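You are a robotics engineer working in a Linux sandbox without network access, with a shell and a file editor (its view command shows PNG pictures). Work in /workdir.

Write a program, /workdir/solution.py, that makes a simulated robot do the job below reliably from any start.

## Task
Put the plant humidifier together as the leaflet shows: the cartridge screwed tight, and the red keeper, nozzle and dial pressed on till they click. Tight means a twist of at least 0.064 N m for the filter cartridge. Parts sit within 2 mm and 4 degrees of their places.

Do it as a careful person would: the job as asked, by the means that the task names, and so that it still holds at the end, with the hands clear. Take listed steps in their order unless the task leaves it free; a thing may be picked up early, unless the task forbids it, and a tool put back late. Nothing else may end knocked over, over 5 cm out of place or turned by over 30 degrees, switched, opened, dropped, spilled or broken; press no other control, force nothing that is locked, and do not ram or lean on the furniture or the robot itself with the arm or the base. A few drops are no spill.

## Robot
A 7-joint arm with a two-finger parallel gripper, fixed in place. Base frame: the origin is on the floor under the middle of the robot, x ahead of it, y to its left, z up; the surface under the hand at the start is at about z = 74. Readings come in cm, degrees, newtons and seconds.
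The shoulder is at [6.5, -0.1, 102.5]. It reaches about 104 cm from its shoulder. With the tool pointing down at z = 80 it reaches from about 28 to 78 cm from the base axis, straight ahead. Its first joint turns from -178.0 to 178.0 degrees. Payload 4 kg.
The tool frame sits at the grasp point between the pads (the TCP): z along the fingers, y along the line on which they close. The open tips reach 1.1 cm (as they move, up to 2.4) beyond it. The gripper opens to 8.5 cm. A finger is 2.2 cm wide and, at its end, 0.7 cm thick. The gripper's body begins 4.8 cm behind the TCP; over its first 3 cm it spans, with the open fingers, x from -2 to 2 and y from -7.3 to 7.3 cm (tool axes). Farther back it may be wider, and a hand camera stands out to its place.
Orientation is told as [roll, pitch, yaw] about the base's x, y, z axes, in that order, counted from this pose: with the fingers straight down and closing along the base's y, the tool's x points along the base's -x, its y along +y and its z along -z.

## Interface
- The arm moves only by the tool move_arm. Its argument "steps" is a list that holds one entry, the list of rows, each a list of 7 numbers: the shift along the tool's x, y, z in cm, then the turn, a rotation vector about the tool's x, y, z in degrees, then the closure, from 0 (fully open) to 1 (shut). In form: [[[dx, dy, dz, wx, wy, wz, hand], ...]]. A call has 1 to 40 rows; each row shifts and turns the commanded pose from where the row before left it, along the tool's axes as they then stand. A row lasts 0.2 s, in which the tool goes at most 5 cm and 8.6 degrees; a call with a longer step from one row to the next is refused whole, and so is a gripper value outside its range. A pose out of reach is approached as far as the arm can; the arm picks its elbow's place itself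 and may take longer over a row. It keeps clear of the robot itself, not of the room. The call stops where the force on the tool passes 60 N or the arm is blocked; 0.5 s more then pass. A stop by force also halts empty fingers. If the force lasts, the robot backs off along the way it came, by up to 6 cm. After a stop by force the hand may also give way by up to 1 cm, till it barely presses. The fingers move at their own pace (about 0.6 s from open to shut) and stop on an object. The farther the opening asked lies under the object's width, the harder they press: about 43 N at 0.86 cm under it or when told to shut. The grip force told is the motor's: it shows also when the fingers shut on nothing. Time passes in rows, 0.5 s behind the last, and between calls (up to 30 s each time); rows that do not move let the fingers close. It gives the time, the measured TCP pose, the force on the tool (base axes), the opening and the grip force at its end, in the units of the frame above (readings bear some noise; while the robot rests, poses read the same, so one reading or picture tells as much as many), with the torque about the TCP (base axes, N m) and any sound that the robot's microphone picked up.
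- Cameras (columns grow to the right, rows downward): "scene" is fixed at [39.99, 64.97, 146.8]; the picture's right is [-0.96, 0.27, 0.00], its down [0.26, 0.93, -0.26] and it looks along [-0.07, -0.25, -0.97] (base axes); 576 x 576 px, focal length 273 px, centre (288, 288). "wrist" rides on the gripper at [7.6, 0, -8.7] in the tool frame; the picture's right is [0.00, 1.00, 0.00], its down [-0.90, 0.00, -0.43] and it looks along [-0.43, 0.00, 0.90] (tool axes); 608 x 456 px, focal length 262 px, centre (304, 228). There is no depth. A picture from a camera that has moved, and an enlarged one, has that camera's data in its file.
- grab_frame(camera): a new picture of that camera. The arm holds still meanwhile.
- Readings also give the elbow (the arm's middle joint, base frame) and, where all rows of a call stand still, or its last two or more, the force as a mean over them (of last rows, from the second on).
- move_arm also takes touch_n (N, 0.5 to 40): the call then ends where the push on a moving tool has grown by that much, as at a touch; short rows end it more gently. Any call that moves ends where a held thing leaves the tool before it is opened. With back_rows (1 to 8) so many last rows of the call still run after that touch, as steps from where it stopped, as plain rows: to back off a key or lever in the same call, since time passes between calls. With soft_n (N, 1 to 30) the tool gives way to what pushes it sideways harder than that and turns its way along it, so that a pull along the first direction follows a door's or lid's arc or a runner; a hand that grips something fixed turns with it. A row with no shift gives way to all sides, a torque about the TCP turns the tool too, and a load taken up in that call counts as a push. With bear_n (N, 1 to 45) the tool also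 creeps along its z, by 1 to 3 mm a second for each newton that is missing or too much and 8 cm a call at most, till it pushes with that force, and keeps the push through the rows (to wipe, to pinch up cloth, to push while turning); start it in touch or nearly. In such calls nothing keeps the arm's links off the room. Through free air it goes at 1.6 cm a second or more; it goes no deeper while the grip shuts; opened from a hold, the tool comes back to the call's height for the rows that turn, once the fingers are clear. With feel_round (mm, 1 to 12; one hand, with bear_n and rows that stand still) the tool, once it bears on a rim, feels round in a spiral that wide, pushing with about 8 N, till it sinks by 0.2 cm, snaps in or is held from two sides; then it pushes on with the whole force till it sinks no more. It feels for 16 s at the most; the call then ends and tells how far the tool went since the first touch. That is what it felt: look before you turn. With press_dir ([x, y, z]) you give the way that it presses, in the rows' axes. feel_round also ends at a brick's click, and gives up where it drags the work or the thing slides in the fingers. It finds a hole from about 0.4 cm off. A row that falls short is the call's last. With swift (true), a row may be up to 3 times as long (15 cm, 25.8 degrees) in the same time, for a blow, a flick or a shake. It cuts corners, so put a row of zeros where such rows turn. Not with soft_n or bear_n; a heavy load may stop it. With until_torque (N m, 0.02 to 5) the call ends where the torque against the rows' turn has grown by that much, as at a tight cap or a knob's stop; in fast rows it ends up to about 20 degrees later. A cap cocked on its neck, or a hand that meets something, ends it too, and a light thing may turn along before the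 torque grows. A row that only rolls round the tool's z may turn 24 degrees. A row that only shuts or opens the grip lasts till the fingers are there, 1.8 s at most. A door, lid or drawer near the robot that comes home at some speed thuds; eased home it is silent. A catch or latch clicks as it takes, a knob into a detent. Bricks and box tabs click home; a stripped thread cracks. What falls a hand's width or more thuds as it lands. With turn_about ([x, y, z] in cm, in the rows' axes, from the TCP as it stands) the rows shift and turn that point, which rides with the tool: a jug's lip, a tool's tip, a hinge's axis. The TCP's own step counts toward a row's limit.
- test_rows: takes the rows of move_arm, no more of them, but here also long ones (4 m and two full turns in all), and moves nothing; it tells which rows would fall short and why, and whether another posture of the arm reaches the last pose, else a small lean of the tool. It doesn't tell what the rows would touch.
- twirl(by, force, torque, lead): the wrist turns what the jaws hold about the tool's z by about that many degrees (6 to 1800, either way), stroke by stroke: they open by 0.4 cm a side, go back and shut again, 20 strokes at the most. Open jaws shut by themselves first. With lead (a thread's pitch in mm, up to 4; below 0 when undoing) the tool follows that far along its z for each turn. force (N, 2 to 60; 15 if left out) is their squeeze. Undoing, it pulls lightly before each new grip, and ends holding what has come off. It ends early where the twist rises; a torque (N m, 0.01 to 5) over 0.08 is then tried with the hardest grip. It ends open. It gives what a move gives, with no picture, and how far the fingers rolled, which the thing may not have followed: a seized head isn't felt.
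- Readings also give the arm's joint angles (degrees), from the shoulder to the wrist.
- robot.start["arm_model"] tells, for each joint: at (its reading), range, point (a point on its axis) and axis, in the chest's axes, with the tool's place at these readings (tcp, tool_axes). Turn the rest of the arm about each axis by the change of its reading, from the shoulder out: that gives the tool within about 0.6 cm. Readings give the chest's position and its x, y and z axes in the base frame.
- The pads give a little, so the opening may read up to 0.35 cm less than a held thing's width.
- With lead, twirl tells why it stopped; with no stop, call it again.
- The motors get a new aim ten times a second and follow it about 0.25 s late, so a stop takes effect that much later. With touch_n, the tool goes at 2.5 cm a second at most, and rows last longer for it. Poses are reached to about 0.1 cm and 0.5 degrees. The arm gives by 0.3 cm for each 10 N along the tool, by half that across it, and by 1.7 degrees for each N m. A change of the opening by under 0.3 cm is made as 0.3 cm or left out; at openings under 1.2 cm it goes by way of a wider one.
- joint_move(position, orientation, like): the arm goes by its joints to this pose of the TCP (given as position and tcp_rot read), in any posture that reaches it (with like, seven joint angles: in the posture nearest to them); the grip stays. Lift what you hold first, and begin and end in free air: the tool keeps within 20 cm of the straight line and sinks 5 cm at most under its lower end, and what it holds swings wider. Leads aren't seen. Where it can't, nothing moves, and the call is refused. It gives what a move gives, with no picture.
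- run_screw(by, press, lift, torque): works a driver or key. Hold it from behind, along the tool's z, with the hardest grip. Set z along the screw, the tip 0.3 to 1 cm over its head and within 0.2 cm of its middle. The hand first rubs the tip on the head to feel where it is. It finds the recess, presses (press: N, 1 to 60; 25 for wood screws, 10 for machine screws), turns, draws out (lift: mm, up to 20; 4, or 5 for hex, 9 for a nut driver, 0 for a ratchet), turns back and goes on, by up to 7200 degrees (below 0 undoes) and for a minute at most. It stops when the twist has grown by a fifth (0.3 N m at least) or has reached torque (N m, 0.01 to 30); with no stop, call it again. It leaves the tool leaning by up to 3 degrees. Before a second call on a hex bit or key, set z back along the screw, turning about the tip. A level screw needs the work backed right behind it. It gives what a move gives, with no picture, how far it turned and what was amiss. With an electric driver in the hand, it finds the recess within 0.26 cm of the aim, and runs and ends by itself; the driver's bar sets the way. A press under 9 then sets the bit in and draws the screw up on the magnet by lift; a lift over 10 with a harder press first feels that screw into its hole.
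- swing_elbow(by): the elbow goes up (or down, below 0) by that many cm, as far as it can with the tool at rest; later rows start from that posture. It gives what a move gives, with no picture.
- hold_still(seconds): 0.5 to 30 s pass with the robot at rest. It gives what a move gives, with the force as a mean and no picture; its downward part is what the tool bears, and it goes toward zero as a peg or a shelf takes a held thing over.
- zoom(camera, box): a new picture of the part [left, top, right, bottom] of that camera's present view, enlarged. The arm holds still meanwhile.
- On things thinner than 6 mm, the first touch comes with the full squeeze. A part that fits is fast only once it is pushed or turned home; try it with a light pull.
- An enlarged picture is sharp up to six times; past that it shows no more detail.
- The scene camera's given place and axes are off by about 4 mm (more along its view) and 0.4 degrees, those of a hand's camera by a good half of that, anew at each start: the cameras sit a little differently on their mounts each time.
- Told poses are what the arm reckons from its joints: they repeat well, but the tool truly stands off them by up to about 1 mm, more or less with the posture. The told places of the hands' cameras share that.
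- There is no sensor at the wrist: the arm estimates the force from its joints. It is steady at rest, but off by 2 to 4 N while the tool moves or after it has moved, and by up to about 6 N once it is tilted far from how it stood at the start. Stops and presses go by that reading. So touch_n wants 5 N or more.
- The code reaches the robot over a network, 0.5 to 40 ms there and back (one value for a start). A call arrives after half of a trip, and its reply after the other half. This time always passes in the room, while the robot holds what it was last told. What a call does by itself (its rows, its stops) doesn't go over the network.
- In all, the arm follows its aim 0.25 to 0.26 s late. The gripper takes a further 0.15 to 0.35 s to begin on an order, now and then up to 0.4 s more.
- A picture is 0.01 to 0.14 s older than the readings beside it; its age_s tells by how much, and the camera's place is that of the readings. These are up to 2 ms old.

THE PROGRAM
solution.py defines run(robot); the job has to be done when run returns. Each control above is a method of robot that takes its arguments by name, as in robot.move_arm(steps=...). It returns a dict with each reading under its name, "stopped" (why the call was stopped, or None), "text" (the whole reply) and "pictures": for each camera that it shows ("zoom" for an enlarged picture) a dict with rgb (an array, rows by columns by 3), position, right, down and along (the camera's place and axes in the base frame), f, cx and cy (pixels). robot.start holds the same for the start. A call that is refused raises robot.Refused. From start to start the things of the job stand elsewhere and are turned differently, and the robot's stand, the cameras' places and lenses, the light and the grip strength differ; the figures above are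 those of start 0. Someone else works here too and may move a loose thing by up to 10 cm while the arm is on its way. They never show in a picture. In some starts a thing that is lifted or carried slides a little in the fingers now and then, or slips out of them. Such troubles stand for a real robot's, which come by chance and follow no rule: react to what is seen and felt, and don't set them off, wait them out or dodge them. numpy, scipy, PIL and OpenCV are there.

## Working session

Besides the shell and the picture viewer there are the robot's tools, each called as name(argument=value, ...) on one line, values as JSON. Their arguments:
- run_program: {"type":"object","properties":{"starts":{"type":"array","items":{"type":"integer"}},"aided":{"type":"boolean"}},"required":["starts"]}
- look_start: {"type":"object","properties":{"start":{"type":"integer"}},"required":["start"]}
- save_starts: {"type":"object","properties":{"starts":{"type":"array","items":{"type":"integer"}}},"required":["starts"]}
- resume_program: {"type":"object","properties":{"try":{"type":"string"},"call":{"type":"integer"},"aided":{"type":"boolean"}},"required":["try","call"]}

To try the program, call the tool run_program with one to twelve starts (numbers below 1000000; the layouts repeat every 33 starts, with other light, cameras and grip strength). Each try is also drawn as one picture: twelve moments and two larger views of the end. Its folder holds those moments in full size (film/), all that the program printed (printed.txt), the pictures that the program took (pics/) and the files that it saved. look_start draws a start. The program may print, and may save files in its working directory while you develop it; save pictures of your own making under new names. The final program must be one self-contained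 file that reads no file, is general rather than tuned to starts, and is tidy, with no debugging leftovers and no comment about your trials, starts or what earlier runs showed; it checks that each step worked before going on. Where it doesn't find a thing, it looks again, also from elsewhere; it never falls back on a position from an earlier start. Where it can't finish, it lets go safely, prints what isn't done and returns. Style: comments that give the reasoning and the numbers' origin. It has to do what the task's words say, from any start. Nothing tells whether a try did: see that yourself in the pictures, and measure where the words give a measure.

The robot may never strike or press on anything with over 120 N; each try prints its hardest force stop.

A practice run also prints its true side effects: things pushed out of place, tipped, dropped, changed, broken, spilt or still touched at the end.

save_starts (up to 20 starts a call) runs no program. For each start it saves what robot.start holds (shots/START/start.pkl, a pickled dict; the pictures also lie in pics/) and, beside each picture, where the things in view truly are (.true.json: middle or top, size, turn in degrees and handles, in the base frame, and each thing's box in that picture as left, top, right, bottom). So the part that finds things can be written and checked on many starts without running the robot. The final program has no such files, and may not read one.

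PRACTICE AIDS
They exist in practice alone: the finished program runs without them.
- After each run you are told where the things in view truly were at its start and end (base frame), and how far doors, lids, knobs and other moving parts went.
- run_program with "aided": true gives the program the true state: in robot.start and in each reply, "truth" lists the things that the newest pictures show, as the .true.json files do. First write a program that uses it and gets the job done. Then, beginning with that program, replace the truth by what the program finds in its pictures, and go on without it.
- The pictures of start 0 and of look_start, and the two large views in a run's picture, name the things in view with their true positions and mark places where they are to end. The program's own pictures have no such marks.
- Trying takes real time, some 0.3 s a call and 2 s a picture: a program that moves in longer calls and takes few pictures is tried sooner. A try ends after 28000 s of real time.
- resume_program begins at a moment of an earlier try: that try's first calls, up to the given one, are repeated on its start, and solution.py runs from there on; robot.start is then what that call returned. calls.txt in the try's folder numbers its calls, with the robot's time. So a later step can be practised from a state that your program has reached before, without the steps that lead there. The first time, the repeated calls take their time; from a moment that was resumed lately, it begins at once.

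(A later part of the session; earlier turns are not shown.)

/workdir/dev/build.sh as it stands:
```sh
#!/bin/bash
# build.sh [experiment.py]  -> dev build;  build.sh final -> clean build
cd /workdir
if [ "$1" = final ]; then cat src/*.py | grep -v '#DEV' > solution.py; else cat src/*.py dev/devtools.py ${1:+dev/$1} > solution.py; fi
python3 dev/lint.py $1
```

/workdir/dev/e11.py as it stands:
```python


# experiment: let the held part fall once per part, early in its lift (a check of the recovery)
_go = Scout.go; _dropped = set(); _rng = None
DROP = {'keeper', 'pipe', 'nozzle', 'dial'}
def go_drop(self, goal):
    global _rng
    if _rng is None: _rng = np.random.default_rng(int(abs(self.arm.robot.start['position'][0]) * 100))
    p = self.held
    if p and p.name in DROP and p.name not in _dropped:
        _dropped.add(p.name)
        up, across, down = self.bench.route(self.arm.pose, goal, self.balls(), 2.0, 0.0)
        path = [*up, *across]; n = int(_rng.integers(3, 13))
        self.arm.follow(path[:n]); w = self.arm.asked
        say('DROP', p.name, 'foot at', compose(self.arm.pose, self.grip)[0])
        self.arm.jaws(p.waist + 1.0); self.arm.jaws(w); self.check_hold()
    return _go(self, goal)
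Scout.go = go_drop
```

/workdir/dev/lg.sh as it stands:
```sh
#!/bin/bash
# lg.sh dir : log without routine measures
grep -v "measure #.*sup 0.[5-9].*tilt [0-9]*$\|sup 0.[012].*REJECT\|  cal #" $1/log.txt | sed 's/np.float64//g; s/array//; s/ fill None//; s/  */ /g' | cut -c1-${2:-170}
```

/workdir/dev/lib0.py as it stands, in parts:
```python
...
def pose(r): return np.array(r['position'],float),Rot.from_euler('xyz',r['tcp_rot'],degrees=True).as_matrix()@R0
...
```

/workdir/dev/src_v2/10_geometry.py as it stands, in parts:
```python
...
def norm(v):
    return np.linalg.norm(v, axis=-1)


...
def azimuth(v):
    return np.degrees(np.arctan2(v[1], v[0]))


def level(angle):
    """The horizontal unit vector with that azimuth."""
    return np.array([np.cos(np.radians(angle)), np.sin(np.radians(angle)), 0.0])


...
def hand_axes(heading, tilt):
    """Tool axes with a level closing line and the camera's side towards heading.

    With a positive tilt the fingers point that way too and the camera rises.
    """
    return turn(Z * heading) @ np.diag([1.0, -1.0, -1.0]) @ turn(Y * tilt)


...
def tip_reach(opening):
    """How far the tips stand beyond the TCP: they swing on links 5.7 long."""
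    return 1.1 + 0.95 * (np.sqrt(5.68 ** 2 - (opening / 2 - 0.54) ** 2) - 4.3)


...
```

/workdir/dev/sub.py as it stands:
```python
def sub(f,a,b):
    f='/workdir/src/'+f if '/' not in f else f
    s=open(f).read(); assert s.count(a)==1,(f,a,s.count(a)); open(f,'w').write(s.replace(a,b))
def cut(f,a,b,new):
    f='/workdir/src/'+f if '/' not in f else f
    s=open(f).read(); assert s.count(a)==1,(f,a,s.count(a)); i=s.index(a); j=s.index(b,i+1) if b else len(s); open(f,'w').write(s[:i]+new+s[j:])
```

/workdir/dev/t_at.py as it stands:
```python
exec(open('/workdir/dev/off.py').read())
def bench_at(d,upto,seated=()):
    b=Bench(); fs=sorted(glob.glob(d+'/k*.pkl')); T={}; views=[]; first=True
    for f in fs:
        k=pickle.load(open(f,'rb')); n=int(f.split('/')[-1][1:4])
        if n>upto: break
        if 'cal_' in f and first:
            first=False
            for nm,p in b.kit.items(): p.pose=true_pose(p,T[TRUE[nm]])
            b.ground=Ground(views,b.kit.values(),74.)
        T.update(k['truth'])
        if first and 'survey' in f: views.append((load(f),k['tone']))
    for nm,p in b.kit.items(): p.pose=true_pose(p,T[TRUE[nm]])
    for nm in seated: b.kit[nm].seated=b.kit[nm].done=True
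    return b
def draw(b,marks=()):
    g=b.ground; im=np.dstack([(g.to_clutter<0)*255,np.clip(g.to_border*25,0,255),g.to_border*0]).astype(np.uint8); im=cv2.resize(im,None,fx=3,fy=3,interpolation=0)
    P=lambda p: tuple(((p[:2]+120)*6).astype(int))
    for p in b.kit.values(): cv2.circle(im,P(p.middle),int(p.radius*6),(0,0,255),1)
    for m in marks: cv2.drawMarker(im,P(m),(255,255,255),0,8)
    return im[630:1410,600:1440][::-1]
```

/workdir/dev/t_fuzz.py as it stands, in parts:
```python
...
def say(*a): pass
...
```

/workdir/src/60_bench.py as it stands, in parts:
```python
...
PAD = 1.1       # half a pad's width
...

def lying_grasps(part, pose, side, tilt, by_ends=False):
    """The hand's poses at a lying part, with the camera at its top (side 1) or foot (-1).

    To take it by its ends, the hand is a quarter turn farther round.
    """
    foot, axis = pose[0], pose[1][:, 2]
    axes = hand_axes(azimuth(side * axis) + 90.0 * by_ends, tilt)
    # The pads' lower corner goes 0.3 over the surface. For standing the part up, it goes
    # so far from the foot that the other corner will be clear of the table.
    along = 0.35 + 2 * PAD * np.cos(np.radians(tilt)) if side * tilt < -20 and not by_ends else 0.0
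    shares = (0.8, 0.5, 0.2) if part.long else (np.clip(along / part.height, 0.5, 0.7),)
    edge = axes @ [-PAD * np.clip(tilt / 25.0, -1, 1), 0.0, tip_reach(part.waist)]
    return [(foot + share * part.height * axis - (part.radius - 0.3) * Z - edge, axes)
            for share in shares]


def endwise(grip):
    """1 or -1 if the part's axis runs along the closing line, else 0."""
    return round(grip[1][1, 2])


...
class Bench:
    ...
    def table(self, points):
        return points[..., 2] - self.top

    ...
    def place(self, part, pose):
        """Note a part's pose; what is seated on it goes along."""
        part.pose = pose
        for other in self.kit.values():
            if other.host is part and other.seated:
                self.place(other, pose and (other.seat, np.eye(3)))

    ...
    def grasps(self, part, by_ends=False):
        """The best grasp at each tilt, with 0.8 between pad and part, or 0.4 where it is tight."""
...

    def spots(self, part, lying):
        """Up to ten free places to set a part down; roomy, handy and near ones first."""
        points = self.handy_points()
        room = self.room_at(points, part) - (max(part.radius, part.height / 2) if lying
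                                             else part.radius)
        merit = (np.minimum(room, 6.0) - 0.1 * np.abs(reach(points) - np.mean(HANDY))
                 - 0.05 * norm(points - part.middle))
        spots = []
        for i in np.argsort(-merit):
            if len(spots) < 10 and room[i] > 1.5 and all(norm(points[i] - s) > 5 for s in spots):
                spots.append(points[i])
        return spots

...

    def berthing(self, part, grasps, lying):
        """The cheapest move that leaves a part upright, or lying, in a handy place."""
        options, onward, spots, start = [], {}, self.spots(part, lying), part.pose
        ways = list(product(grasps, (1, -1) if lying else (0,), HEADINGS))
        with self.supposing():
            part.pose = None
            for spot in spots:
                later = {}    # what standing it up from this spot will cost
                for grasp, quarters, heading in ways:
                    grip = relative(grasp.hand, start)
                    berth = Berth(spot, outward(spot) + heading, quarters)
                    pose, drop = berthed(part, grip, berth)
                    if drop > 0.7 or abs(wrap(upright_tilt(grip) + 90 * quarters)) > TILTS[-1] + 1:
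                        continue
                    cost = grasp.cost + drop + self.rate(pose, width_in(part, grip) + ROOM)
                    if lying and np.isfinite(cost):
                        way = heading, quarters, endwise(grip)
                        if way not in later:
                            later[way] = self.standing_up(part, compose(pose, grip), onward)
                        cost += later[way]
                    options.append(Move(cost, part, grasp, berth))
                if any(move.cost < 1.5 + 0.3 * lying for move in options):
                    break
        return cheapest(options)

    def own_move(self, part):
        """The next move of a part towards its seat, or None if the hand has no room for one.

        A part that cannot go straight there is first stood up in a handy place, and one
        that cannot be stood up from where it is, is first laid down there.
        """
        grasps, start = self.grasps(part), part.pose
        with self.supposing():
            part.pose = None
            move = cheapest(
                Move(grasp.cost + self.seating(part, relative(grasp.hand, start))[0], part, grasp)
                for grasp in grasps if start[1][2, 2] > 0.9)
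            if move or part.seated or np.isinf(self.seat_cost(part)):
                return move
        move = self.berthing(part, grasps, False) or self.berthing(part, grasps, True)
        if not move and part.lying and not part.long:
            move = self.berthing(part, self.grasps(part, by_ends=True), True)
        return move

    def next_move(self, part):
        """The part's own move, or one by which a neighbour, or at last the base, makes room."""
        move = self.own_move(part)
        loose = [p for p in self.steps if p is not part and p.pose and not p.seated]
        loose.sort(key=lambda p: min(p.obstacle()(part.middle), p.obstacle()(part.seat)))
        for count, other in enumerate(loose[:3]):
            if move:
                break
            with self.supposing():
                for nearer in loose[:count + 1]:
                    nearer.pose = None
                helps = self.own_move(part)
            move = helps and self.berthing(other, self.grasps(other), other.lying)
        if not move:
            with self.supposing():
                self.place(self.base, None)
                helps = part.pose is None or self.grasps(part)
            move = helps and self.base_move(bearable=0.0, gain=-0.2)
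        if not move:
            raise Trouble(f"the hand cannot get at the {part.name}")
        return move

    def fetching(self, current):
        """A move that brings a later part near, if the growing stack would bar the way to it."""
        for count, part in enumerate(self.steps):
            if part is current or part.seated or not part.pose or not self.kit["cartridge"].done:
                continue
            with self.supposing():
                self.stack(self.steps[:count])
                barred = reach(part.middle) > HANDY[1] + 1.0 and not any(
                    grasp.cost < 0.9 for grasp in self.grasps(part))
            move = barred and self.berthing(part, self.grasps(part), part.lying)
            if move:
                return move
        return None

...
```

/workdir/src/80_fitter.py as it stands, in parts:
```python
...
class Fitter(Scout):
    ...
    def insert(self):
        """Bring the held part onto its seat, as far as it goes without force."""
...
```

```bash
cd /workdir && python3 - <<'E' && dev/build.sh && sed -n '/if __name__/,$p' dev/t_fuzz.py
import sys; sys.path.insert(0,'dev')
from sub import *
B='60_bench.py'
cut(B,'def lying_grasps(','def endwise(','''def lying_grasps(part, pose, side, tilt, by_ends=False):
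    """The hand's poses at a lying part, with the camera at its top (side 1) or foot (-1).

    To take it by its ends, the hand is a quarter turn farther round.
    """
    foot, axis = pose[0], pose[1][:, 2]
    heading = azimuth(side * axis) + 90.0 * by_ends
    axes, slant = hand_axes(heading, tilt), np.clip(tilt / 25.0, -1, 1)
    # The pads' lower corner goes 0.3 over the surface. For standing the part up, it goes
    # so far from the foot that the other corner will be clear of the table. Between the
    # ends it stays short of the middle, so that the other corner is not beyond the part.
    along = 0.35 + 2 * PAD * np.cos(np.radians(tilt)) if side * tilt < -20 and not by_ends else 0.0
    shares = (0.8, 0.5, 0.2) if part.long else (np.clip(along / part.height, 0.5, 0.7),)
    foot = foot - by_ends * slant * min(0.9, part.radius - 0.4) * level(heading)
    edge = axes @ [-PAD * slant, 0.0, tip_reach(part.waist)]
    return [(foot + share * part.height * axis - (part.radius - 0.3) * Z - edge, axes)
            for share in shares]


''')
sub(B,'''                helps = self.own_move(part)
            move = helps and self.berthing(other, self.grasps(other), other.lying)
''','''                helps = self.own_move(part)
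            move = helps and self.berthing(other, self.grasps(other), other.lying, part.middle)
''')
sub(B,'''    def spots(self, part, lying):
        """Up to ten free places to set a part down; roomy, handy and near ones first."""''','''    def spots(self, part, lying, avoid):
        """Up to ten free places to set a part down; roomy, handy and near ones first."""''')
sub(B,'''        spots = []
        for i in np.argsort(-merit):''','''        if avoid is not None:    # the hand needs up to 20 round a part
            merit += 0.4 * np.minimum(norm(points - avoid), 20.0)
        spots = []
        for i in np.argsort(-merit):''')
sub(B,'''    def berthing(self, part, grasps, lying):
        """The cheapest move that leaves a part upright, or lying, in a handy place."""
        options, onward, spots, start = [], {}, self.spots(part, lying), part.pose''','''    def berthing(self, part, grasps, lying, avoid=None):
        """The cheapest move that leaves a part upright, or lying, in a handy place."""
        options, onward, spots, start = [], {}, self.spots(part, lying, avoid), part.pose''')
E
(timeout 560 python3 dev/t_fuzz3.py 1 runs/031_start21 runs/031_start34 runs/031_start37 > v/f1.txt 2>&1 &  timeout 560 python3 dev/t_fuzz3.py 1 runs/031_start45 runs/031_start48 runs/031_start55 > v/f2.txt 2>&1; wait); cat v/f1.txt v/f2.txt | grep -E "wall|FAIL" | cut -c5-130
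```

```text
NO ATTR view __dict__ 2106
if __name__=='__main__':
  for d in sys.argv[2:]:
    b=first_bench(d); poses={n:p.pose for n,p in b.kit.items()}
    for j,victim in enumerate(['cartridge','dial','nozzle','pipe','lid','tank','keeper','float ring','dial','cartridge']):
        rng=np.random.default_rng([int(sys.argv[1]),j,int(d.split('start')[1])])
        for n,p in b.kit.items(): p.pose=poses[n]; p.seated=p.done=False
        t=time.time()
        try: r=' '.join(play(b,rng,victim))
        except Trouble as e: r='FAIL %s | %s'%(e,{n:(round(reach(p.middle)),round(norm((p.middle-b.base.pose[0])[:2]))) for n,p in b.kit.items() if p.pose and not p.seated and b.base.pose})
        print(d[5:],j,victim,r,'%.0fs'%(time.time()-t),flush=True)
start21 keeper wall r=52 a=150 from base -123 E-40q1 65q0 0 2s
start21 cartridge wall r=47 a=-93 from base -180 base0q0 -35q0 0 2s
start21 nozzle wall r=47 a=105 from base -174 FAIL the hand cannot get at the nozzle 1s
start21 dial wall r=47 a=-115 from base 178 FAIL the hand cannot get at the dial 0s
start34 keeper wall r=50 a=93 from base -167 base0q0 -5q-1 55q0 -5 5s
start34 cartridge wall r=53 a=127 from base -126 E-40q1 40q0 0 2s
start34 nozzle wall r=64 a=-115 from base -31 FAIL the hand cannot get at the nozzle 1s
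start34 dial wall r=65 a=86 from base 6 FAIL the hand cannot get at the dial 0s
start37 keeper wall r=63 a=113 from base -141 base0q0 0q1 65q0 0 5s
start37 cartridge wall r=77 a=96 from base -4 FAIL the hand cannot get at the cartridge 0s
start37 nozzle wall r=73 a=12 from base -68 FAIL the hand cannot get at the nozzle 0s
start37 dial wall r=74 a=133 from base 59 FAIL the hand cannot get at the dial 0s
start37 dial far r=79 a=-96 from base 4 FAIL the hand cannot get at the dial 0s
start45 keeper wall r=62 a=-106 from base -19 base0q0 55q0 0 4s
start45 cartridge wall r=63 a=126 from base 30 E-10q1 40q0 0 1s
start45 nozzle wall r=46 a=-84 from base -174 FAIL the hand cannot get at the nozzle 1s
start45 dial wall r=63 a=73 from base -25 FAIL the hand cannot get at the dial 0s
start48 keeper wall r=53 a=-81 from base -164 base0q0 -5q-1 -50q0 0 6s
start48 cartridge wall r=53 a=-56 from base -159 E10q1 -50q0 0 2s
start48 nozzle wall r=70 a=93 from base 4 FAIL the hand cannot get at the nozzle 1s
start48 dial wall r=63 a=31 from base -77 E-20q1 60q0 -15 2s
start55 keeper wall r=64 a=-164 from base 125 E45q1 65q0 5 4s
start55 cartridge wall r=69 a=-20 from base 87 E-5q1 40q0 0 1s
start55 nozzle wall r=65 a=36 from base 119 E-30q1 40q0 10 2s
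start55 dial wall r=62 a=-150 from base 145 E-50q1 60q0 15 2s
```

```bash
cd /workdir && (timeout 570 python3 dev/t_fuzz.py 7 runs/031_start21 runs/031_start34 runs/031_start37 runs/031_start42 > v/f1.txt 2>&1 &  timeout 570 python3 dev/t_fuzz.py 7 runs/031_start45 runs/031_start48 runs/031_start55 runs/030_start23 > v/f2.txt 2>&1; wait); cat v/f1.txt v/f2.txt | wc -l; cat v/f1.txt v/f2.txt | grep -E "FAIL|Error" | cut -c1-220
cat dev/e11.py > dev/e12.py; sed -i "s/^DROP = .*/DROP = {'float ring', 'keeper', 'nozzle', 'dial'}/" dev/e12.py; cat >> dev/e12.py <<'E'

# and take each lying short part by its ends once
_own = Bench.own_move; _ended = set()
def own_ends(self, part):
    if part.lying and not part.long and part.name not in _ended:
        move = self.berthing(part, self.grasps(part, by_ends=True), True)
        if move:
            _ended.add(part.name); say('BY ENDS', part.name); return move
    return _own(self, part)
Bench.own_move = own_ends
E
dev/build.sh e12.py
```

```text
80
NO ATTR view __dict__ 2106
```

run_program(starts=[1,22,37,9], aided=true)

```text
start 1: the program ran to its end; ended at 1591 s after 957 calls; force stops 0; side effects: none; picture: runs/033_start1/film.png
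truly, at the start (base frame, cm): humidifier base middle [54.2, 38.2, 77.0], turned 134.0 degrees; float ring middle [37.1, 37.4, 74.7], turned 131.0 degrees; humidifier tank middle [41.9, 45.9, 79.0], turned 146.0 degrees; mist pipe middle [75.5, 35.0, 81.5], turned 138.0 degrees; tank lid middle [59.0, 18.2, 75.4], turned -127.0 degrees; float keeper middle [43.3, 58.5, 74.7], turned 51.0 degrees; filter cartridge middle [35.2, 27.2, 75.3], turned -109.0 degrees; mist nozzle middle [62.4, 32.3, 75.3], turned 160.0 degrees; mist dial middle [51.4, 23.4, 74.9], turned 137.0 degrees; heat sink middle [13.5, 58.5, 75.5], turned 135.0 degrees; thumb knob middle [26.0, 62.4, 75.3], turned 135.0 degrees; heat sink middle [19.0, 64.0, 75.5], turned 135.0 degrees; light module middle [5.2, 57.8, 74.9], turned 135.0 degrees; thumb knob middle [31.3, 67.7, 75.3], turned 135.0 degrees; lamp shade middle [24.3, 69.6, 76.2], turned 135.0 degrees
truly, at the end (base frame, cm): humidifier base middle [49.3, 33.6, 77.0], turned -86.0 degrees; humidifier tank middle [51.7, 33.8, 83.4], turned 130.0 degrees; mist pipe middle [51.7, 33.8, 84.9], turned 118.0 degrees; tank lid middle [51.7, 33.9, 89.1], turned -110.0 degrees; mist nozzle middle [51.7, 33.8, 92.8], turned 166.0 degrees; mist dial middle [43.0, 33.2, 77.8], turned -50.0 degrees; heat sink middle [13.5, 58.5, 75.5], turned 135.0 degrees; thumb knob middle [26.0, 62.4, 75.3], turned 135.0 degrees; heat sink middle [19.0, 64.0, 75.5], turned 135.0 degrees; light module middle [5.2, 57.8, 74.9], turned 135.0 degrees
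At the float ring: the float ring slipped out of the fingers.
At the keeper: the keeper slipped out of the fingers.
At the nozzle: the nozzle slipped out of the fingers.
At the dial: the dial slipped out of the fingers.
The humidifier is put together.

start 22: the program ran to its end; ended at 2056 s after 1346 calls; force stops 0; side effects: hu dial on the floor; picture: runs/033_start22/film.png
truly, at the start (base frame, cm): humidifier base middle [49.8, 49.2, 77.0], turned -43.0 degrees; float ring middle [34.6, 62.8, 74.7], turned 32.0 degrees; humidifier tank middle [20.8, 55.9, 79.0], turned 49.0 degrees; mist pipe middle [74.2, 38.6, 81.5], turned 101.0 degrees; tank lid middle [59.3, 37.5, 75.4], turned 134.0 degrees; filter cartridge middle [28.5, 44.5, 75.3], turned -40.0 degrees; mist nozzle middle [41.8, 26.4, 75.3], turned -95.0 degrees; mist dial middle [49.7, 22.4, 74.9], turned 15.0 degrees; heat sink middle [13.5, 65.5, 75.5], turned 135.0 degrees; light module middle [5.2, 64.9, 74.9], turned 135.0 degrees; heat sink middle [19.0, 71.1, 75.5], turned 135.0 degrees; thumb knob middle [26.0, 69.5, 75.3], turned 135.0 degrees; lamp shade middle [24.3, 76.7, 76.2], turned 135.0 degrees; thumb knob middle [31.3, 74.8, 75.3], turned 135.0 degrees
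truly, at the end (base frame, cm): humidifier base middle [41.6, 40.7, 77.0], turned -107.0 degrees; humidifier tank middle [43.9, 40.0, 83.4], turned 20.0 degrees; mist pipe middle [43.9, 40.0, 84.9], turned 88.0 degrees; tank lid middle [43.8, 40.0, 89.1], turned 146.0 degrees; mist nozzle middle [43.9, 40.0, 92.8], turned -36.0 degrees
At the float ring: the float ring slipped out of the fingers.
At the keeper: the keeper slipped out of the fingers.
At the keeper: the keeper slipped out of the fingers.
At the keeper: the keeper slipped out of the fingers.
At the nozzle: the nozzle slipped out of the fingers.
At the dial: the dial slipped out of the fingers.
At the dial: the dial is nowhere to be seen.
At the dial: the dial is nowhere to be seen.
At the dial: the dial is nowhere to be seen.
At the dial: the dial is nowhere to be seen.
At the dial: the dial is nowhere to be seen.
At the dial: the dial is nowhere to be seen.
At the dial: the dial is nowhere to be seen.
At the dial: the dial is nowhere to be seen.
At the dial: the dial is nowhere to be seen.
At the dial: the dial is nowhere to be seen.
At the dial: the dial is nowhere to be seen.
Not done: dial.

start 37: the program ran to its end; ended at 1264 s after 792 calls; force stops 0; side effects: none; picture: runs/033_start37/film.png
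truly, at the start (base frame, cm): humidifier base middle [59.1, 40.4, 77.0], turned -55.0 degrees; float ring middle [47.4, 32.1, 74.7], turned 11.0 degrees; humidifier tank middle [44.0, 51.6, 79.0], turned 37.0 degrees; mist pipe middle [78.8, 39.3, 81.5], turned 164.0 degrees; tank lid middle [70.1, 22.1, 75.4], turned 27.0 degrees; float keeper middle [48.8, 25.0, 74.7], turned 151.0 degrees; filter cartridge middle [39.1, 40.7, 75.3], turned -57.0 degrees; mist nozzle middle [55.7, 17.6, 75.3], turned -159.0 degrees; mist dial middle [73.0, 48.9, 74.9], turned 161.0 degrees
truly, at the end (base frame, cm): humidifier base middle [59.2, 40.5, 77.0], turned -62.0 degrees; humidifier tank middle [61.3, 41.7, 83.4], turned 21.0 degrees; tank lid middle [61.2, 41.7, 89.1], turned 45.0 degrees; mist nozzle middle [61.2, 41.6, 92.8], turned -102.0 degrees; mist dial middle [72.3, 53.1, 75.3], turned 30.0 degrees
At the float ring: the float ring slipped out of the fingers.
At the keeper: the keeper slipped out of the fingers.
At the tank: the dial slipped out of the fingers.
At the nozzle: the nozzle slipped out of the fingers.
At the dial: the hand cannot get at the dial.
At the dial: the hand cannot get at the dial.
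At the dial: the hand cannot get at the dial.
At the dial: the hand cannot get at the dial.
At the dial: the hand cannot get at the dial.
At the dial: the hand cannot get at the dial.
At the dial: the hand cannot get at the dial.
At the dial: the hand cannot get at the dial.
At the dial: the hand cannot get at the dial.
At the dial: the hand cannot get at the dial.
At the dial: the hand cannot get at the dial.
At the dial: the hand cannot get at the dial.
Not done: dial.

start 9: the program ran to its end; ended at 1357 s after 845 calls; force stops 0; side effects: none; picture: runs/033_start9/film.png
truly, at the start (base frame, cm): humidifier base middle [42.6, 46.4, 77.0], turned 144.0 degrees; float ring middle [25.2, 48.9, 74.7], turned -151.0 degrees; humidifier tank middle [32.4, 64.0, 79.0], turned 31.0 degrees; mist pipe middle [69.1, 40.4, 81.5], turned 142.0 degrees; tank lid middle [52.2, 34.3, 75.4], turned 133.0 degrees; float keeper middle [13.7, 60.3, 74.7], turned -103.0 degrees; filter cartridge middle [33.7, 30.1, 75.3], turned -24.0 degrees; mist nozzle middle [40.5, 24.4, 75.3], turned 133.0 degrees; mist dial middle [49.1, 22.2, 74.9], turned 71.0 degrees; white name label middle [67.9, 14.8, 78.7], turned -45.0 degrees; purple corm cup middle [72.7, 7.2, 77.6], turned -125.0 degrees; purple name label middle [72.1, 19.1, 78.7], turned -45.0 degrees; label holder middle [70.0, 17.0, 75.5], turned -45.0 degrees; white corm cup middle [78.5, 1.4, 77.6], turned 135.0 degrees; white corm cup middle [79.1, 13.6, 77.6], turned 175.0 degrees; purple corm cup middle [84.9, 7.8, 77.6], turned -85.0 degrees
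truly, at the end (base frame, cm): humidifier base middle [41.9, 48.6, 77.0], turned -72.0 degrees; humidifier tank middle [44.1, 49.3, 83.4], turned 17.0 degrees; mist pipe middle [44.2, 49.3, 84.9], turned 163.0 degrees; tank lid middle [44.1, 49.3, 89.1], turned 149.0 degrees; mist nozzle middle [44.2, 49.3, 92.8], turned 154.0 degrees; mist dial middle [35.8, 46.7, 77.8], turned -161.0 degrees; heat sink middle [6.4, 65.5, 75.5], turned 135.0 degrees; thumb knob middle [18.9, 69.5, 75.3], turned 135.0 degrees; heat sink middle [12.0, 71.1, 75.5], turned 135.0 degrees
At the float ring: the float ring slipped out of the fingers.
At the keeper: the keeper slipped out of the fingers.
At the nozzle: the nozzle slipped out of the fingers.
At the dial: the dial slipped out of the fingers.
The humidifier is put together.
```

```bash
cd /workdir && for s in 1 22 37 9; do echo "=== $s"; dev/lg.sh runs/033_start$s 150 | grep -E "BY ENDS|DROP|TROUBLE|TRUTH| move |DONE" | grep -v "nowhere\|cannot get" | cut -c1-120 | awk '{printf "%s | ", $0} END {print ""}' | sed 's/slipped out of the fingers/slip/g; s/last seen at call [0-9]*//g'; done; grep -h -A22 "BY ENDS" runs/033_*/log.txt | grep -E "took|set down" | sed 's/  */ /g' | cut -c1-100
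```

```text
=== 1
 58 move base 0.27 tilt 0.00 [51.77 33.98 73.93] |  100 move float ring 0.75 tilt 5.00 None |  117 DROP float ring foot at [37.09 37.25 80.25] |  121 TROUBLE the float ring slip  |  140 move float ring 0.79 tilt 5.00 None |  173 DONE float ring 258.70 |  185 move keeper 0.32 tilt 5.00 None |  202 DROP keeper foot at [43.2 58.43 79.39] |  206 TROUBLE the keeper slip  |  209 TRUTH moved float keeper [43.3, 58.5, 74.7] [38.5, 59.4, 74.7]  |  222 BY ENDS keeper |  222 move keeper 1.61 tilt 0.00 [18.82 49.36 73.93] |  254 move keeper 1.81 tilt 50.00 [25.39 38.94 73.93] |  297 move keeper 0.27 tilt -5.00 None |  349 DONE keeper 527.70 |  366 BY ENDS cartridge |  366 move cartridge 0.88 tilt -10.00 [28.09 47.62 73.93] |  405 move cartridge 1.09 tilt 40.00 [28.15 47.6 73.93] |  446 move cartridge 0.28 tilt 0.00 None |  486 DONE cartridge 840.00 |  496 move tank 0.00 tilt 0.00 None |  534 DONE tank 908.10 |  545 move pipe 0.52 tilt 25.00 None |  604 DONE pipe 1006.20 |  616 move lid 0.16 tilt 0.00 None |  656 DONE lid 1082.00 |  667 move nozzle 0.57 tilt -5.00 None |  684 DROP nozzle foot at [62.27 32.34 76.83] |  688 TROUBLE the nozzle slip  |  700 move nozzle 0.48 tilt -5.00 None |  748 DONE nozzle 1228.30 |  754 move dial 0.75 tilt -25.00 None |  773 DROP dial foot at [51.33 23.5 81.81] |  777 TROUBLE the dial slip  |  780 TRUTH moved mist dial [51.4, 23.4, 74.9] [51.8, 26.0, 74.9]  |  788 move dial 2.23 tilt -50.00 [27.01 48.11 73.93] |  826 BY ENDS dial |  826 move dial 0.83 tilt 0.00 [26.98 48.13 73.93] |  859 move dial 1.35 tilt 55.00 [26.94 48.14 73.93] |  892 move dial 0.68 tilt -25.00 None |  944 DONE dial 1572.90 | 
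=== 22
 55 move float ring 0.61 tilt 5.00 None |  73 DROP float ring foot at [34.58 62.76 82.66] |  77 TROUBLE the float ring slip  |  94 move float ring 0.61 tilt 5.00 None |  133 DONE float ring 190.50 |  144 move keeper 0.43 tilt 20.00 None |  159 DROP keeper foot at [46.88 65.5 81.17] |  163 TROUBLE the keeper slip  |  166 TRUTH moved float keeper [46.9, 65.6, 74.7] [49.3, 64.8, 74.7]  |  181 BY ENDS keeper |  181 move keeper 1.69 tilt 35.00 [36.85 40.61 73.94] |  198 TROUBLE the keeper slip  |  201 TRUTH moved float keeper [49.3, 64.8, 74.7] [39.3, 76.8, 74.7]  |  214 move keeper 1.65 tilt 30.00 [57.34 24.76 73.94] |  228 TROUBLE the keeper slip  |  231 TRUTH moved float keeper [39.3, 76.8, 74.7] [51.9, 67.6, 74.7]  |  246 move keeper 1.74 tilt 25.00 [45.76 34.28 73.94] |  286 move keeper 1.66 tilt 55.00 [35.94 33.59 73.94] |  328 move base 0.69 tilt 0.00 [44.02 40.43 73.94] |  368 move keeper 0.48 tilt -5.00 None |  410 DONE keeper 616.70 |  426 BY ENDS cartridge |  426 move cartridge 1.71 tilt 0.00 [27.2 44.73 73.94] |  469 move cartridge 1.49 tilt -45.00 [39.27 51.72 73.94] |  509 move cartridge 0.20 tilt 0.00 None |  549 DONE cartridge 929.00 |  558 move tank 0.00 tilt 0.00 None |  600 DONE tank 998.70 |  608 move pipe 0.55 tilt 25.00 None |  661 DONE pipe 1088.30 |  669 move lid 0.16 tilt 0.00 None |  713 DONE lid 1163.00 |  720 move nozzle 0.34 tilt 0.00 None |  739 DROP nozzle foot at [41.83 26.25 76.85] |  743 TROUBLE the nozzle slip  |  750 TRUTH moved mist nozzle [41.8, 26.4, 75.3] [43.8, 25.2, 75.3]  |  759 move nozzle 0.30 tilt 0.00 None |  806 DONE nozzle 1301.60 |  812 move dial 0.54 tilt -20.00 None |  831 DROP dial foot at [49.65 22.27 81.58] |  835 TROUBLE the dial slip  | 
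=== 37
 59 move float ring 0.72 tilt 5.00 None |  76 DROP float ring foot at [47.51 32.06 79.35] |  80 TROUBLE the float ring slip  |  96 BY ENDS float ring |  96 move float ring 1.53 tilt 0.00 [45.85 31.83 73.98] |  137 move float ring 1.85 tilt 50.00 [32.09 47.28 73.98] |  190 move float ring 0.72 tilt 5.00 None |  232 DONE float ring 337.30 |  247 move keeper 0.39 tilt 5.00 None |  264 DROP keeper foot at [48.93 24.94 76.73] |  268 TROUBLE the keeper slip  |  283 move keeper 0.38 tilt 5.00 None |  318 DONE keeper 460.90 |  334 BY ENDS cartridge |  334 move cartridge 1.31 tilt 5.00 [41.39 38.78 73.98] |  367 move cartridge 1.19 tilt 40.00 [41.38 38.79 73.98] |  409 move cartridge 0.61 tilt 0.00 None |  449 DONE cartridge 767.60 |  458 move dial 0.78 tilt 30.00 [43.47 36.77 73.98] |  475 DROP dial foot at [73.19 48.76 81.21] |  479 TROUBLE the dial slip  |  487 move tank 0.10 tilt 10.00 None |  531 DONE tank 886.90 |  540 move pipe 0.62 tilt 30.00 None |  583 DONE pipe 967.50 |  591 move lid 0.31 tilt 15.00 None |  637 DONE lid 1044.50 |  644 move nozzle 0.57 tilt 10.00 None |  663 DROP nozzle foot at [55.64 17.57 76.94] |  667 TROUBLE the nozzle slip  |  670 TRUTH moved mist nozzle [55.7, 17.6, 75.3] [56.9, 19.3, 75.3]  |  678 move nozzle 0.55 tilt 10.00 None |  723 DONE nozzle 1182.50 | 
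=== 9
 57 move base 0.24 tilt 0.00 [38.39 43.21 74.01] |  98 move float ring 0.41 tilt 0.00 None |  106 TRUTH moved humidifier base [36.0, 42.9, 77.0] [41.9, 48.9, 77.0]  |  115 DROP float ring foot at [25.22 48.86 79.35] |  119 TROUBLE the float ring slip  |  138 move float ring 0.45 tilt 0.00 None |  169 DONE float ring 243.70 |  180 move keeper 0.26 tilt 0.00 None |  197 DROP keeper foot at [13.64 60.27 77.55] |  201 TROUBLE the keeper slip  |  204 TRUTH moved float keeper [13.7, 60.3, 74.7] [10.8, 59.7, 74.7]  |  217 move keeper 2.47 tilt 50.00 [12.93 52.04 74.01] |  262 BY ENDS keeper |  262 move keeper 0.75 tilt 0.00 [12.85 52.05 74.01] |  298 move keeper 1.40 tilt 65.00 [12.87 52.05 74.01] |  342 move keeper 0.31 tilt 0.00 None |  382 DONE keeper 565.90 |  398 BY ENDS cartridge |  398 move cartridge 0.78 tilt -5.00 [39.16 36.76 74.01] |  432 move cartridge 1.09 tilt -40.00 [39.15 36.76 74.01] |  481 move cartridge 0.26 tilt 0.00 None |  519 DONE cartridge 871.60 |  529 move tank 0.10 tilt 5.00 None |  569 DONE tank 937.90 |  577 move pipe 0.38 tilt 20.00 None |  614 DONE pipe 1005.50 |  622 move lid 0.16 tilt 0.00 None |  660 DONE lid 1072.80 |  667 move nozzle 0.35 tilt 0.00 None |  686 DROP nozzle foot at [40.58 24.44 77.82] |  690 TROUBLE the nozzle slip  |  702 move nozzle 0.36 tilt 0.00 None |  749 DONE nozzle 1208.80 |  755 move dial 0.63 tilt -20.00 None |  772 DROP dial foot at [49.03 22.06 83.87] |  776 TROUBLE the dial slip  |  779 TRUTH moved mist dial [49.1, 22.2, 74.9] [48.9, 24.0, 74.9]  |  787 move dial 0.63 tilt -20.00 None |  835 DONE dial 1343.70 | 
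 234 took keeper 1.41 44.90 miss [ 0.02 0.04 -0.04]
 241 set down keeper [-0.03 -0.03 0.02] drop 0.00 load -0.80
 271 took keeper 1.41 36.70 miss [ 0.02 0.04 -0. ]
 282 set down keeper [0.06 0.05 0. ] drop 0.55 load 0.20
 384 took cartridge 3.17 39.30 miss [-0.04 0.05 -0.02]
 391 set down cartridge [0.03 0. 0.03] drop 0.00 load -0.30
 422 took cartridge 2.55 37.40 miss [-0.03 0.05 -0.01]
 431 set down cartridge [0.04 0.04 0.09] drop 0.00 load 1.30
 841 took dial 1.85 44.50 miss [ 0. 0.06 -0.01]
 848 set down dial [-0.03 0.02 0.04] drop 0.00 load 1.70
 874 took dial 2.55 40.20 miss [-0.01 -0.01 0.02]
 883 set down dial [0.01 0.01 0.04] drop 0.22 load 1.50
 196 took keeper 1.43 43.20 miss [-0.02 -0.02 0. ]
 226 took keeper 1.35 36.60 miss [ 0.01 -0. 0. ]
 442 took cartridge 3.21 40.90 miss [-0.02 0.04 -0.01]
 451 set down cartridge [-0. 0.05 0.08] drop 0.00 load -0.50
 484 took cartridge 2.57 35.60 miss [ 0.03 -0.03 0.02]
 496 set down cartridge [ 0.02 0.04 -0.04] drop 0.00 load 1.30
 110 took float ring 1.40 33.80 miss [ 0. -0.05 0.02]
 119 set down float ring [0.05 0.04 0.01] drop 0.00 load 5.10
 160 took float ring 2.20 35.80 miss [ 0.05 -0.04 -0.05]
 346 took cartridge 3.17 36.80 miss [ 0.03 -0.03 0.06]
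 353 set down cartridge [ 0.01 -0.04 0.03] drop 0.00 load 0.70
 384 took cartridge 2.56 32.20 miss [-0.04 0.02 0.04]
 394 set down cartridge [-0.05 0.04 -0.01] drop 0.00 load 5.30
 277 took keeper 1.40 33.20 miss [-0.03 0.03 -0.01]
 284 set down keeper [-0.02 0.12 0.04] drop 0.00 load -0.10
 313 took keeper 1.37 27.30 miss [-0.01 0.05 0.05]
 324 set down keeper [ 0.04 0. -0.05] drop 0.13 load 0.20
 412 took cartridge 3.17 29.40 miss [0.01 0.04 0.01]
 419 set down cartridge [-0.02 0.03 0.06] drop 0.00 load 0.80
 455 took cartridge 2.59 27.60 miss [-0.07 -0.03 -0.05]
 467 set down cartridge [ 0.01 -0.04 0.01] drop 0.00 load 0.10
```

```bash
cd /workdir && sed 's/  */ /g' runs/033_start22/log.txt | awk '$1>=176 && $1<=260' | grep -v "measure.*\(base\|tank\|lid\|pipe\|nozzle\|dial\|cartridge\)" | cut -c1-230; sed 's/  */ /g' runs/033_start37/log.txt | awk '$1>=475 && $1<=490' | grep -E "dial|station" | cut -c1-160; sed -n '/^19[0-9] /p;/^22[0-9] /p' runs/033_start22/calls.txt | tr '\n' ';'
```

```text
 181 measure #68 keeper sup 0.85 fill 1.00/0.00 moved [-0.02 -0. 0. ] turn 0.0 ERR [ 0.02 0.05 -0.06] ang 82 tilt 87
 181 BY ENDS keeper
 181 move keeper 1.69 tilt 35.00 [36.85 40.61 73.94]
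 185 across 5 [ 77. 72. 30. 39. 5. 59. -72.] off [ 8. 1. 30. 0. -33. -4. 12.]
 188 glance base
 190 measure #71 keeper sup 0.82 fill 1.00/0.00 moved [-0.01 -0.01 0. ] turn 0.3 ERR [ 0. 0.04 -0.06] ang 82 tilt 87
 196 took keeper 1.43 43.20 miss [-0.02 -0.02 0. ]
 197 < 289.20 [48.49, 64.85, 84.63] [0.0, 35.2, 179.8] F [-0.7, 1.9, -0.7] M [-0.13, -0.37, -0.27] w 0.32 0.00 ['stopped in row 11: the held thing left the tool; the commanded pose is now the measured one']
 198 TROUBLE the keeper slipped out of the fingers 
 201 TRUTH moved float keeper [49.3, 64.8, 74.7] [39.3, 76.8, 74.7] last seen at call 190
 201 station 51.61 52.02 -0.21 missing ['keeper']
 208 measure #79 keeper sup 0.96 fill 0.94/0.00 moved [ 0.03 -0. 0. ] turn 0.5 ERR [-0.02 -0.04 -0.06] ang 90 tilt 90
 210 across 8 [ 50. 41. -15. 59. -9. 57. 40.] off [ -7. 1. -15. -1. 13. -1. -7.]
 214 measure #81 keeper sup 0.95 fill 0.95/0.00 moved [0.01 0.09 0. ] turn 9.6 ERR [-0.02 0.05 -0.06] ang 90 tilt 90
 214 move keeper 1.65 tilt 30.00 [57.34 24.76 73.94]
 220 measure #83 keeper sup 0.84 fill 1.00/0.00 moved [-0. -0.09 0. ] turn 0.6 ERR [-0.02 -0.04 -0.06] ang 90 tilt 90
 226 took keeper 1.35 36.60 miss [ 0.01 -0. 0. ]
 227 < 341.10 [50.11, 57.77, 85.12] [-2.2, 16.7, -161.8] F [0.3, 0.2, 1.1] M [-0.04, -0.07, 0.01] w 0.43 0.10 ['heard: thud', 'stopped in row 28: the held thing left the tool; the commanded pose is now the measured one']
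 228 TROUBLE the keeper slipped out of the fingers 
 230 across 10 [ 62. 9. 15. 110. -6. 32. 5.] off [13. -0. 15. 1. -6. -0. 5.]
 231 TRUTH moved float keeper [39.3, 76.8, 74.7] [51.9, 67.6, 74.7] last seen at call 220
 231 station 49.45 52.01 -0.45 missing ['keeper']
 238 measure #91 keeper sup 0.89 fill 1.00/0.00 moved [-0.07 -0.09 0. ] turn 6.7 ERR [ 0.02 -0.05 -0.06] ang 89 tilt 90
 240 across 14 [ 78. 61. 40. 22. 0. 95. -78.] off [ 7. 0. 40. 2. -35. -3. 8.]
 246 measure #93 keeper sup 0.88 fill 1.00/0.00 moved [0.03 0.07 0. ] turn 1.9 ERR [ 0.04 0.01 -0.06] ang 90 tilt 90
 246 move keeper 1.74 tilt 25.00 [45.76 34.28 73.94]
 254 measure #95 keeper sup 0.86 fill 1.00/0.00 moved [-0.06 -0.06 0. ] turn 0.2 ERR [-0.02 -0.05 -0.06] ang 90 tilt 90
 260 took keeper 1.35 42.60 miss [ 0.01 0.07 -0.03]
 475 DROP dial foot at [73.19 48.76 81.21]
 479 TROUBLE the dial slipped out of the fingers 
 482 station 38.03 52.03 0.47 missing ['dial']
 487 measure #154 dial sup 0.58 fill 1.00/0.00 moved [-0.05 -0.05 0. ] turn 0.5 ERR [ 0.17 -0.11 -0.02] ang 89 tilt 85
190 279.3 s move_arm;191 280.5 s hold_still;192 283.0 s move_arm;193 284.2 s hold_still;194 285.3 s move_arm;195 286.5 s hold_still;196 289.2 s move_arm;197 290.4 s hold_still;198 297.6 s move_arm;199 298.8 s hold_still;220 327.8 s move_arm;221 329.0 s hold_still;222 331.5 s move_arm;223 332.7 s hold_still;224 333.8 s move_arm;225 335.0 s hold_still;226 341.1 s move_arm;227 342.3 s hold_still;228 349.3 s move_arm;229 350.5 s hold_still;
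```

```bash
cd /workdir && python3 - <<'E' && dev/build.sh && sed -n '/def berthing/,/def stack/p' src/60_bench.py
import sys; sys.path.insert(0,'dev')
from sub import *
B='60_bench.py'
sub(B,'''        move = self.berthing(part, grasps, False) or self.berthing(part, grasps, True)
        if not move and part.lying and not part.long:
            move = self.berthing(part, self.grasps(part, by_ends=True), True)
        return move
''','''        return self.shifting(part, False) or self.shifting(part, True)
''')
sub(B,'''    def own_move(self, part):
''','''    def shifting(self, part, lying, avoid=None):
        """The same from all of a part's grasps; from those by its ends if no other will do."""
        move = self.berthing(part, self.grasps(part), lying, avoid)
        if not move and lying and part.lying and not part.long:
            move = self.berthing(part, self.grasps(part, by_ends=True), lying, avoid)
        return move

    def own_move(self, part):
''')
sub(B,"self.berthing(other, self.grasps(other), other.lying, part.middle)","self.shifting(other, other.lying, part.middle)")
sub(B,"barred and self.berthing(part, self.grasps(part), part.lying)","barred and self.shifting(part, part.lying)")
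E
```

```text
NO ATTR view __dict__ 2110
    def berthing(self, part, grasps, lying, avoid=None):
        """The cheapest move that leaves a part upright, or lying, in a handy place."""
        options, onward, spots, start = [], {}, self.spots(part, lying, avoid), part.pose
        ways = list(product(grasps, (1, -1) if lying else (0,), HEADINGS))
        with self.supposing():
            part.pose = None
            for spot in spots:
                later = {}    # what standing it up from this spot will cost
                for grasp, quarters, heading in ways:
                    grip = relative(grasp.hand, start)
                    berth = Berth(spot, outward(spot) + heading, quarters)
                    pose, drop = berthed(part, grip, berth)
                    if drop > 0.7 or abs(wrap(upright_tilt(grip) + 90 * quarters)) > TILTS[-1] + 1:
                        continue
                    cost = grasp.cost + drop + self.rate(pose, width_in(part, grip) + ROOM)
                    if lying and np.isfinite(cost):
                        way = heading, quarters, endwise(grip)
                        if way not in later:
                            later[way] = self.standing_up(part, compose(pose, grip), onward)
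                        cost += later[way]
                    options.append(Move(cost, part, grasp, berth))
                if any(move.cost < 1.5 + 0.3 * lying for move in options):
                    break
        return cheapest(options)

    def shifting(self, part, lying, avoid=None):
        """The same from all of a part's grasps; from those by its ends if no other will do."""
        move = self.berthing(part, self.grasps(part), lying, avoid)
        if not move and lying and part.lying and not part.long:
            move = self.berthing(part, self.grasps(part, by_ends=True), lying, avoid)
        return move

    def own_move(self, part):
        """The next move of a part towards its seat, or None if the hand has no room for one.

        A part that cannot go straight there is first stood up in a handy place, and one
        that cannot be stood up from where it is, is first laid down there.
        """
        grasps, start = self.grasps(part), part.pose
        with self.supposing():
            part.pose = None
            move = cheapest(
                Move(grasp.cost + self.seating(part, relative(grasp.hand, start))[0], part, grasp)
                for grasp in grasps if start[1][2, 2] > 0.9)
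            if move or part.seated or np.isinf(self.seat_cost(part)):
                return move
        return self.shifting(part, False) or self.shifting(part, True)

    def next_move(self, part):
        """The part's own move, or one by which a neighbour, or at last the base, makes room."""
        move = self.own_move(part)
        loose = [p for p in self.steps if p is not part and p.pose and not p.seated]
        loose.sort(key=lambda p: min(p.obstacle()(part.middle), p.obstacle()(part.seat)))
        for count, other in enumerate(loose[:3]):
            if move:
                break
            with self.supposing():
                for nearer in loose[:count + 1]:
                    nearer.pose = None
                helps = self.own_move(part)
            move = helps and self.shifting(other, other.lying, part.middle)
        if not move:
            with self.supposing():
                self.place(self.base, None)
                helps = part.pose is None or self.grasps(part)
            move = helps and self.base_move(bearable=0.0, gain=-0.2)
        if not move:
            raise Trouble(f"the hand cannot get at the {part.name}")
        return move

    def fetching(self, current):
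        """A move that brings a later part near, if the growing stack would bar the way to it."""
        for count, part in enumerate(self.steps):
            if part is current or part.seated or not part.pose or not self.kit["cartridge"].done:
                continue
            with self.supposing():
                self.stack(self.steps[:count])
                barred = reach(part.middle) > HANDY[1] + 1.0 and not any(
                    grasp.cost < 0.9 for grasp in self.grasps(part))
            move = barred and self.shifting(part, part.lying)
            if move:
                return move
        return None

    def stack(self, parts):
```

```bash
cd /workdir && (timeout 560 python3 dev/t_fuzz.py 9 runs/031_start21 runs/031_start38 runs/031_start37 runs/031_start53 > v/f1.txt 2>&1 &  timeout 560 python3 dev/t_fuzz2.py 3 runs/031_start45 runs/031_start48 runs/031_start55 runs/031_start40 > v/f2.txt 2>&1; wait); wc -l v/f1.txt v/f2.txt; cat v/f1.txt v/f2.txt | grep -E "FAIL|Error" | cut -c1-200; dev/build.sh final | tail -4; grep -n -i -E "DEV|start [0-9]|trial|say\(" solution.py; cp solution.py dev/final_v2.py
```

```text
  40 v/f1.txt
  72 v/f2.txt
 112 total
031_start40 nozzle lying r=84 a=-22 FAIL the hand cannot get at the nozzle 0s
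031_start40 dial lying r=45 a=-78 FAIL the hand cannot get at the dial 1s
unused local bottom measure
unused globals set()
unused members {'likeness', 'best', 'fitted', 'merit', 'moved'}
long lines []
```

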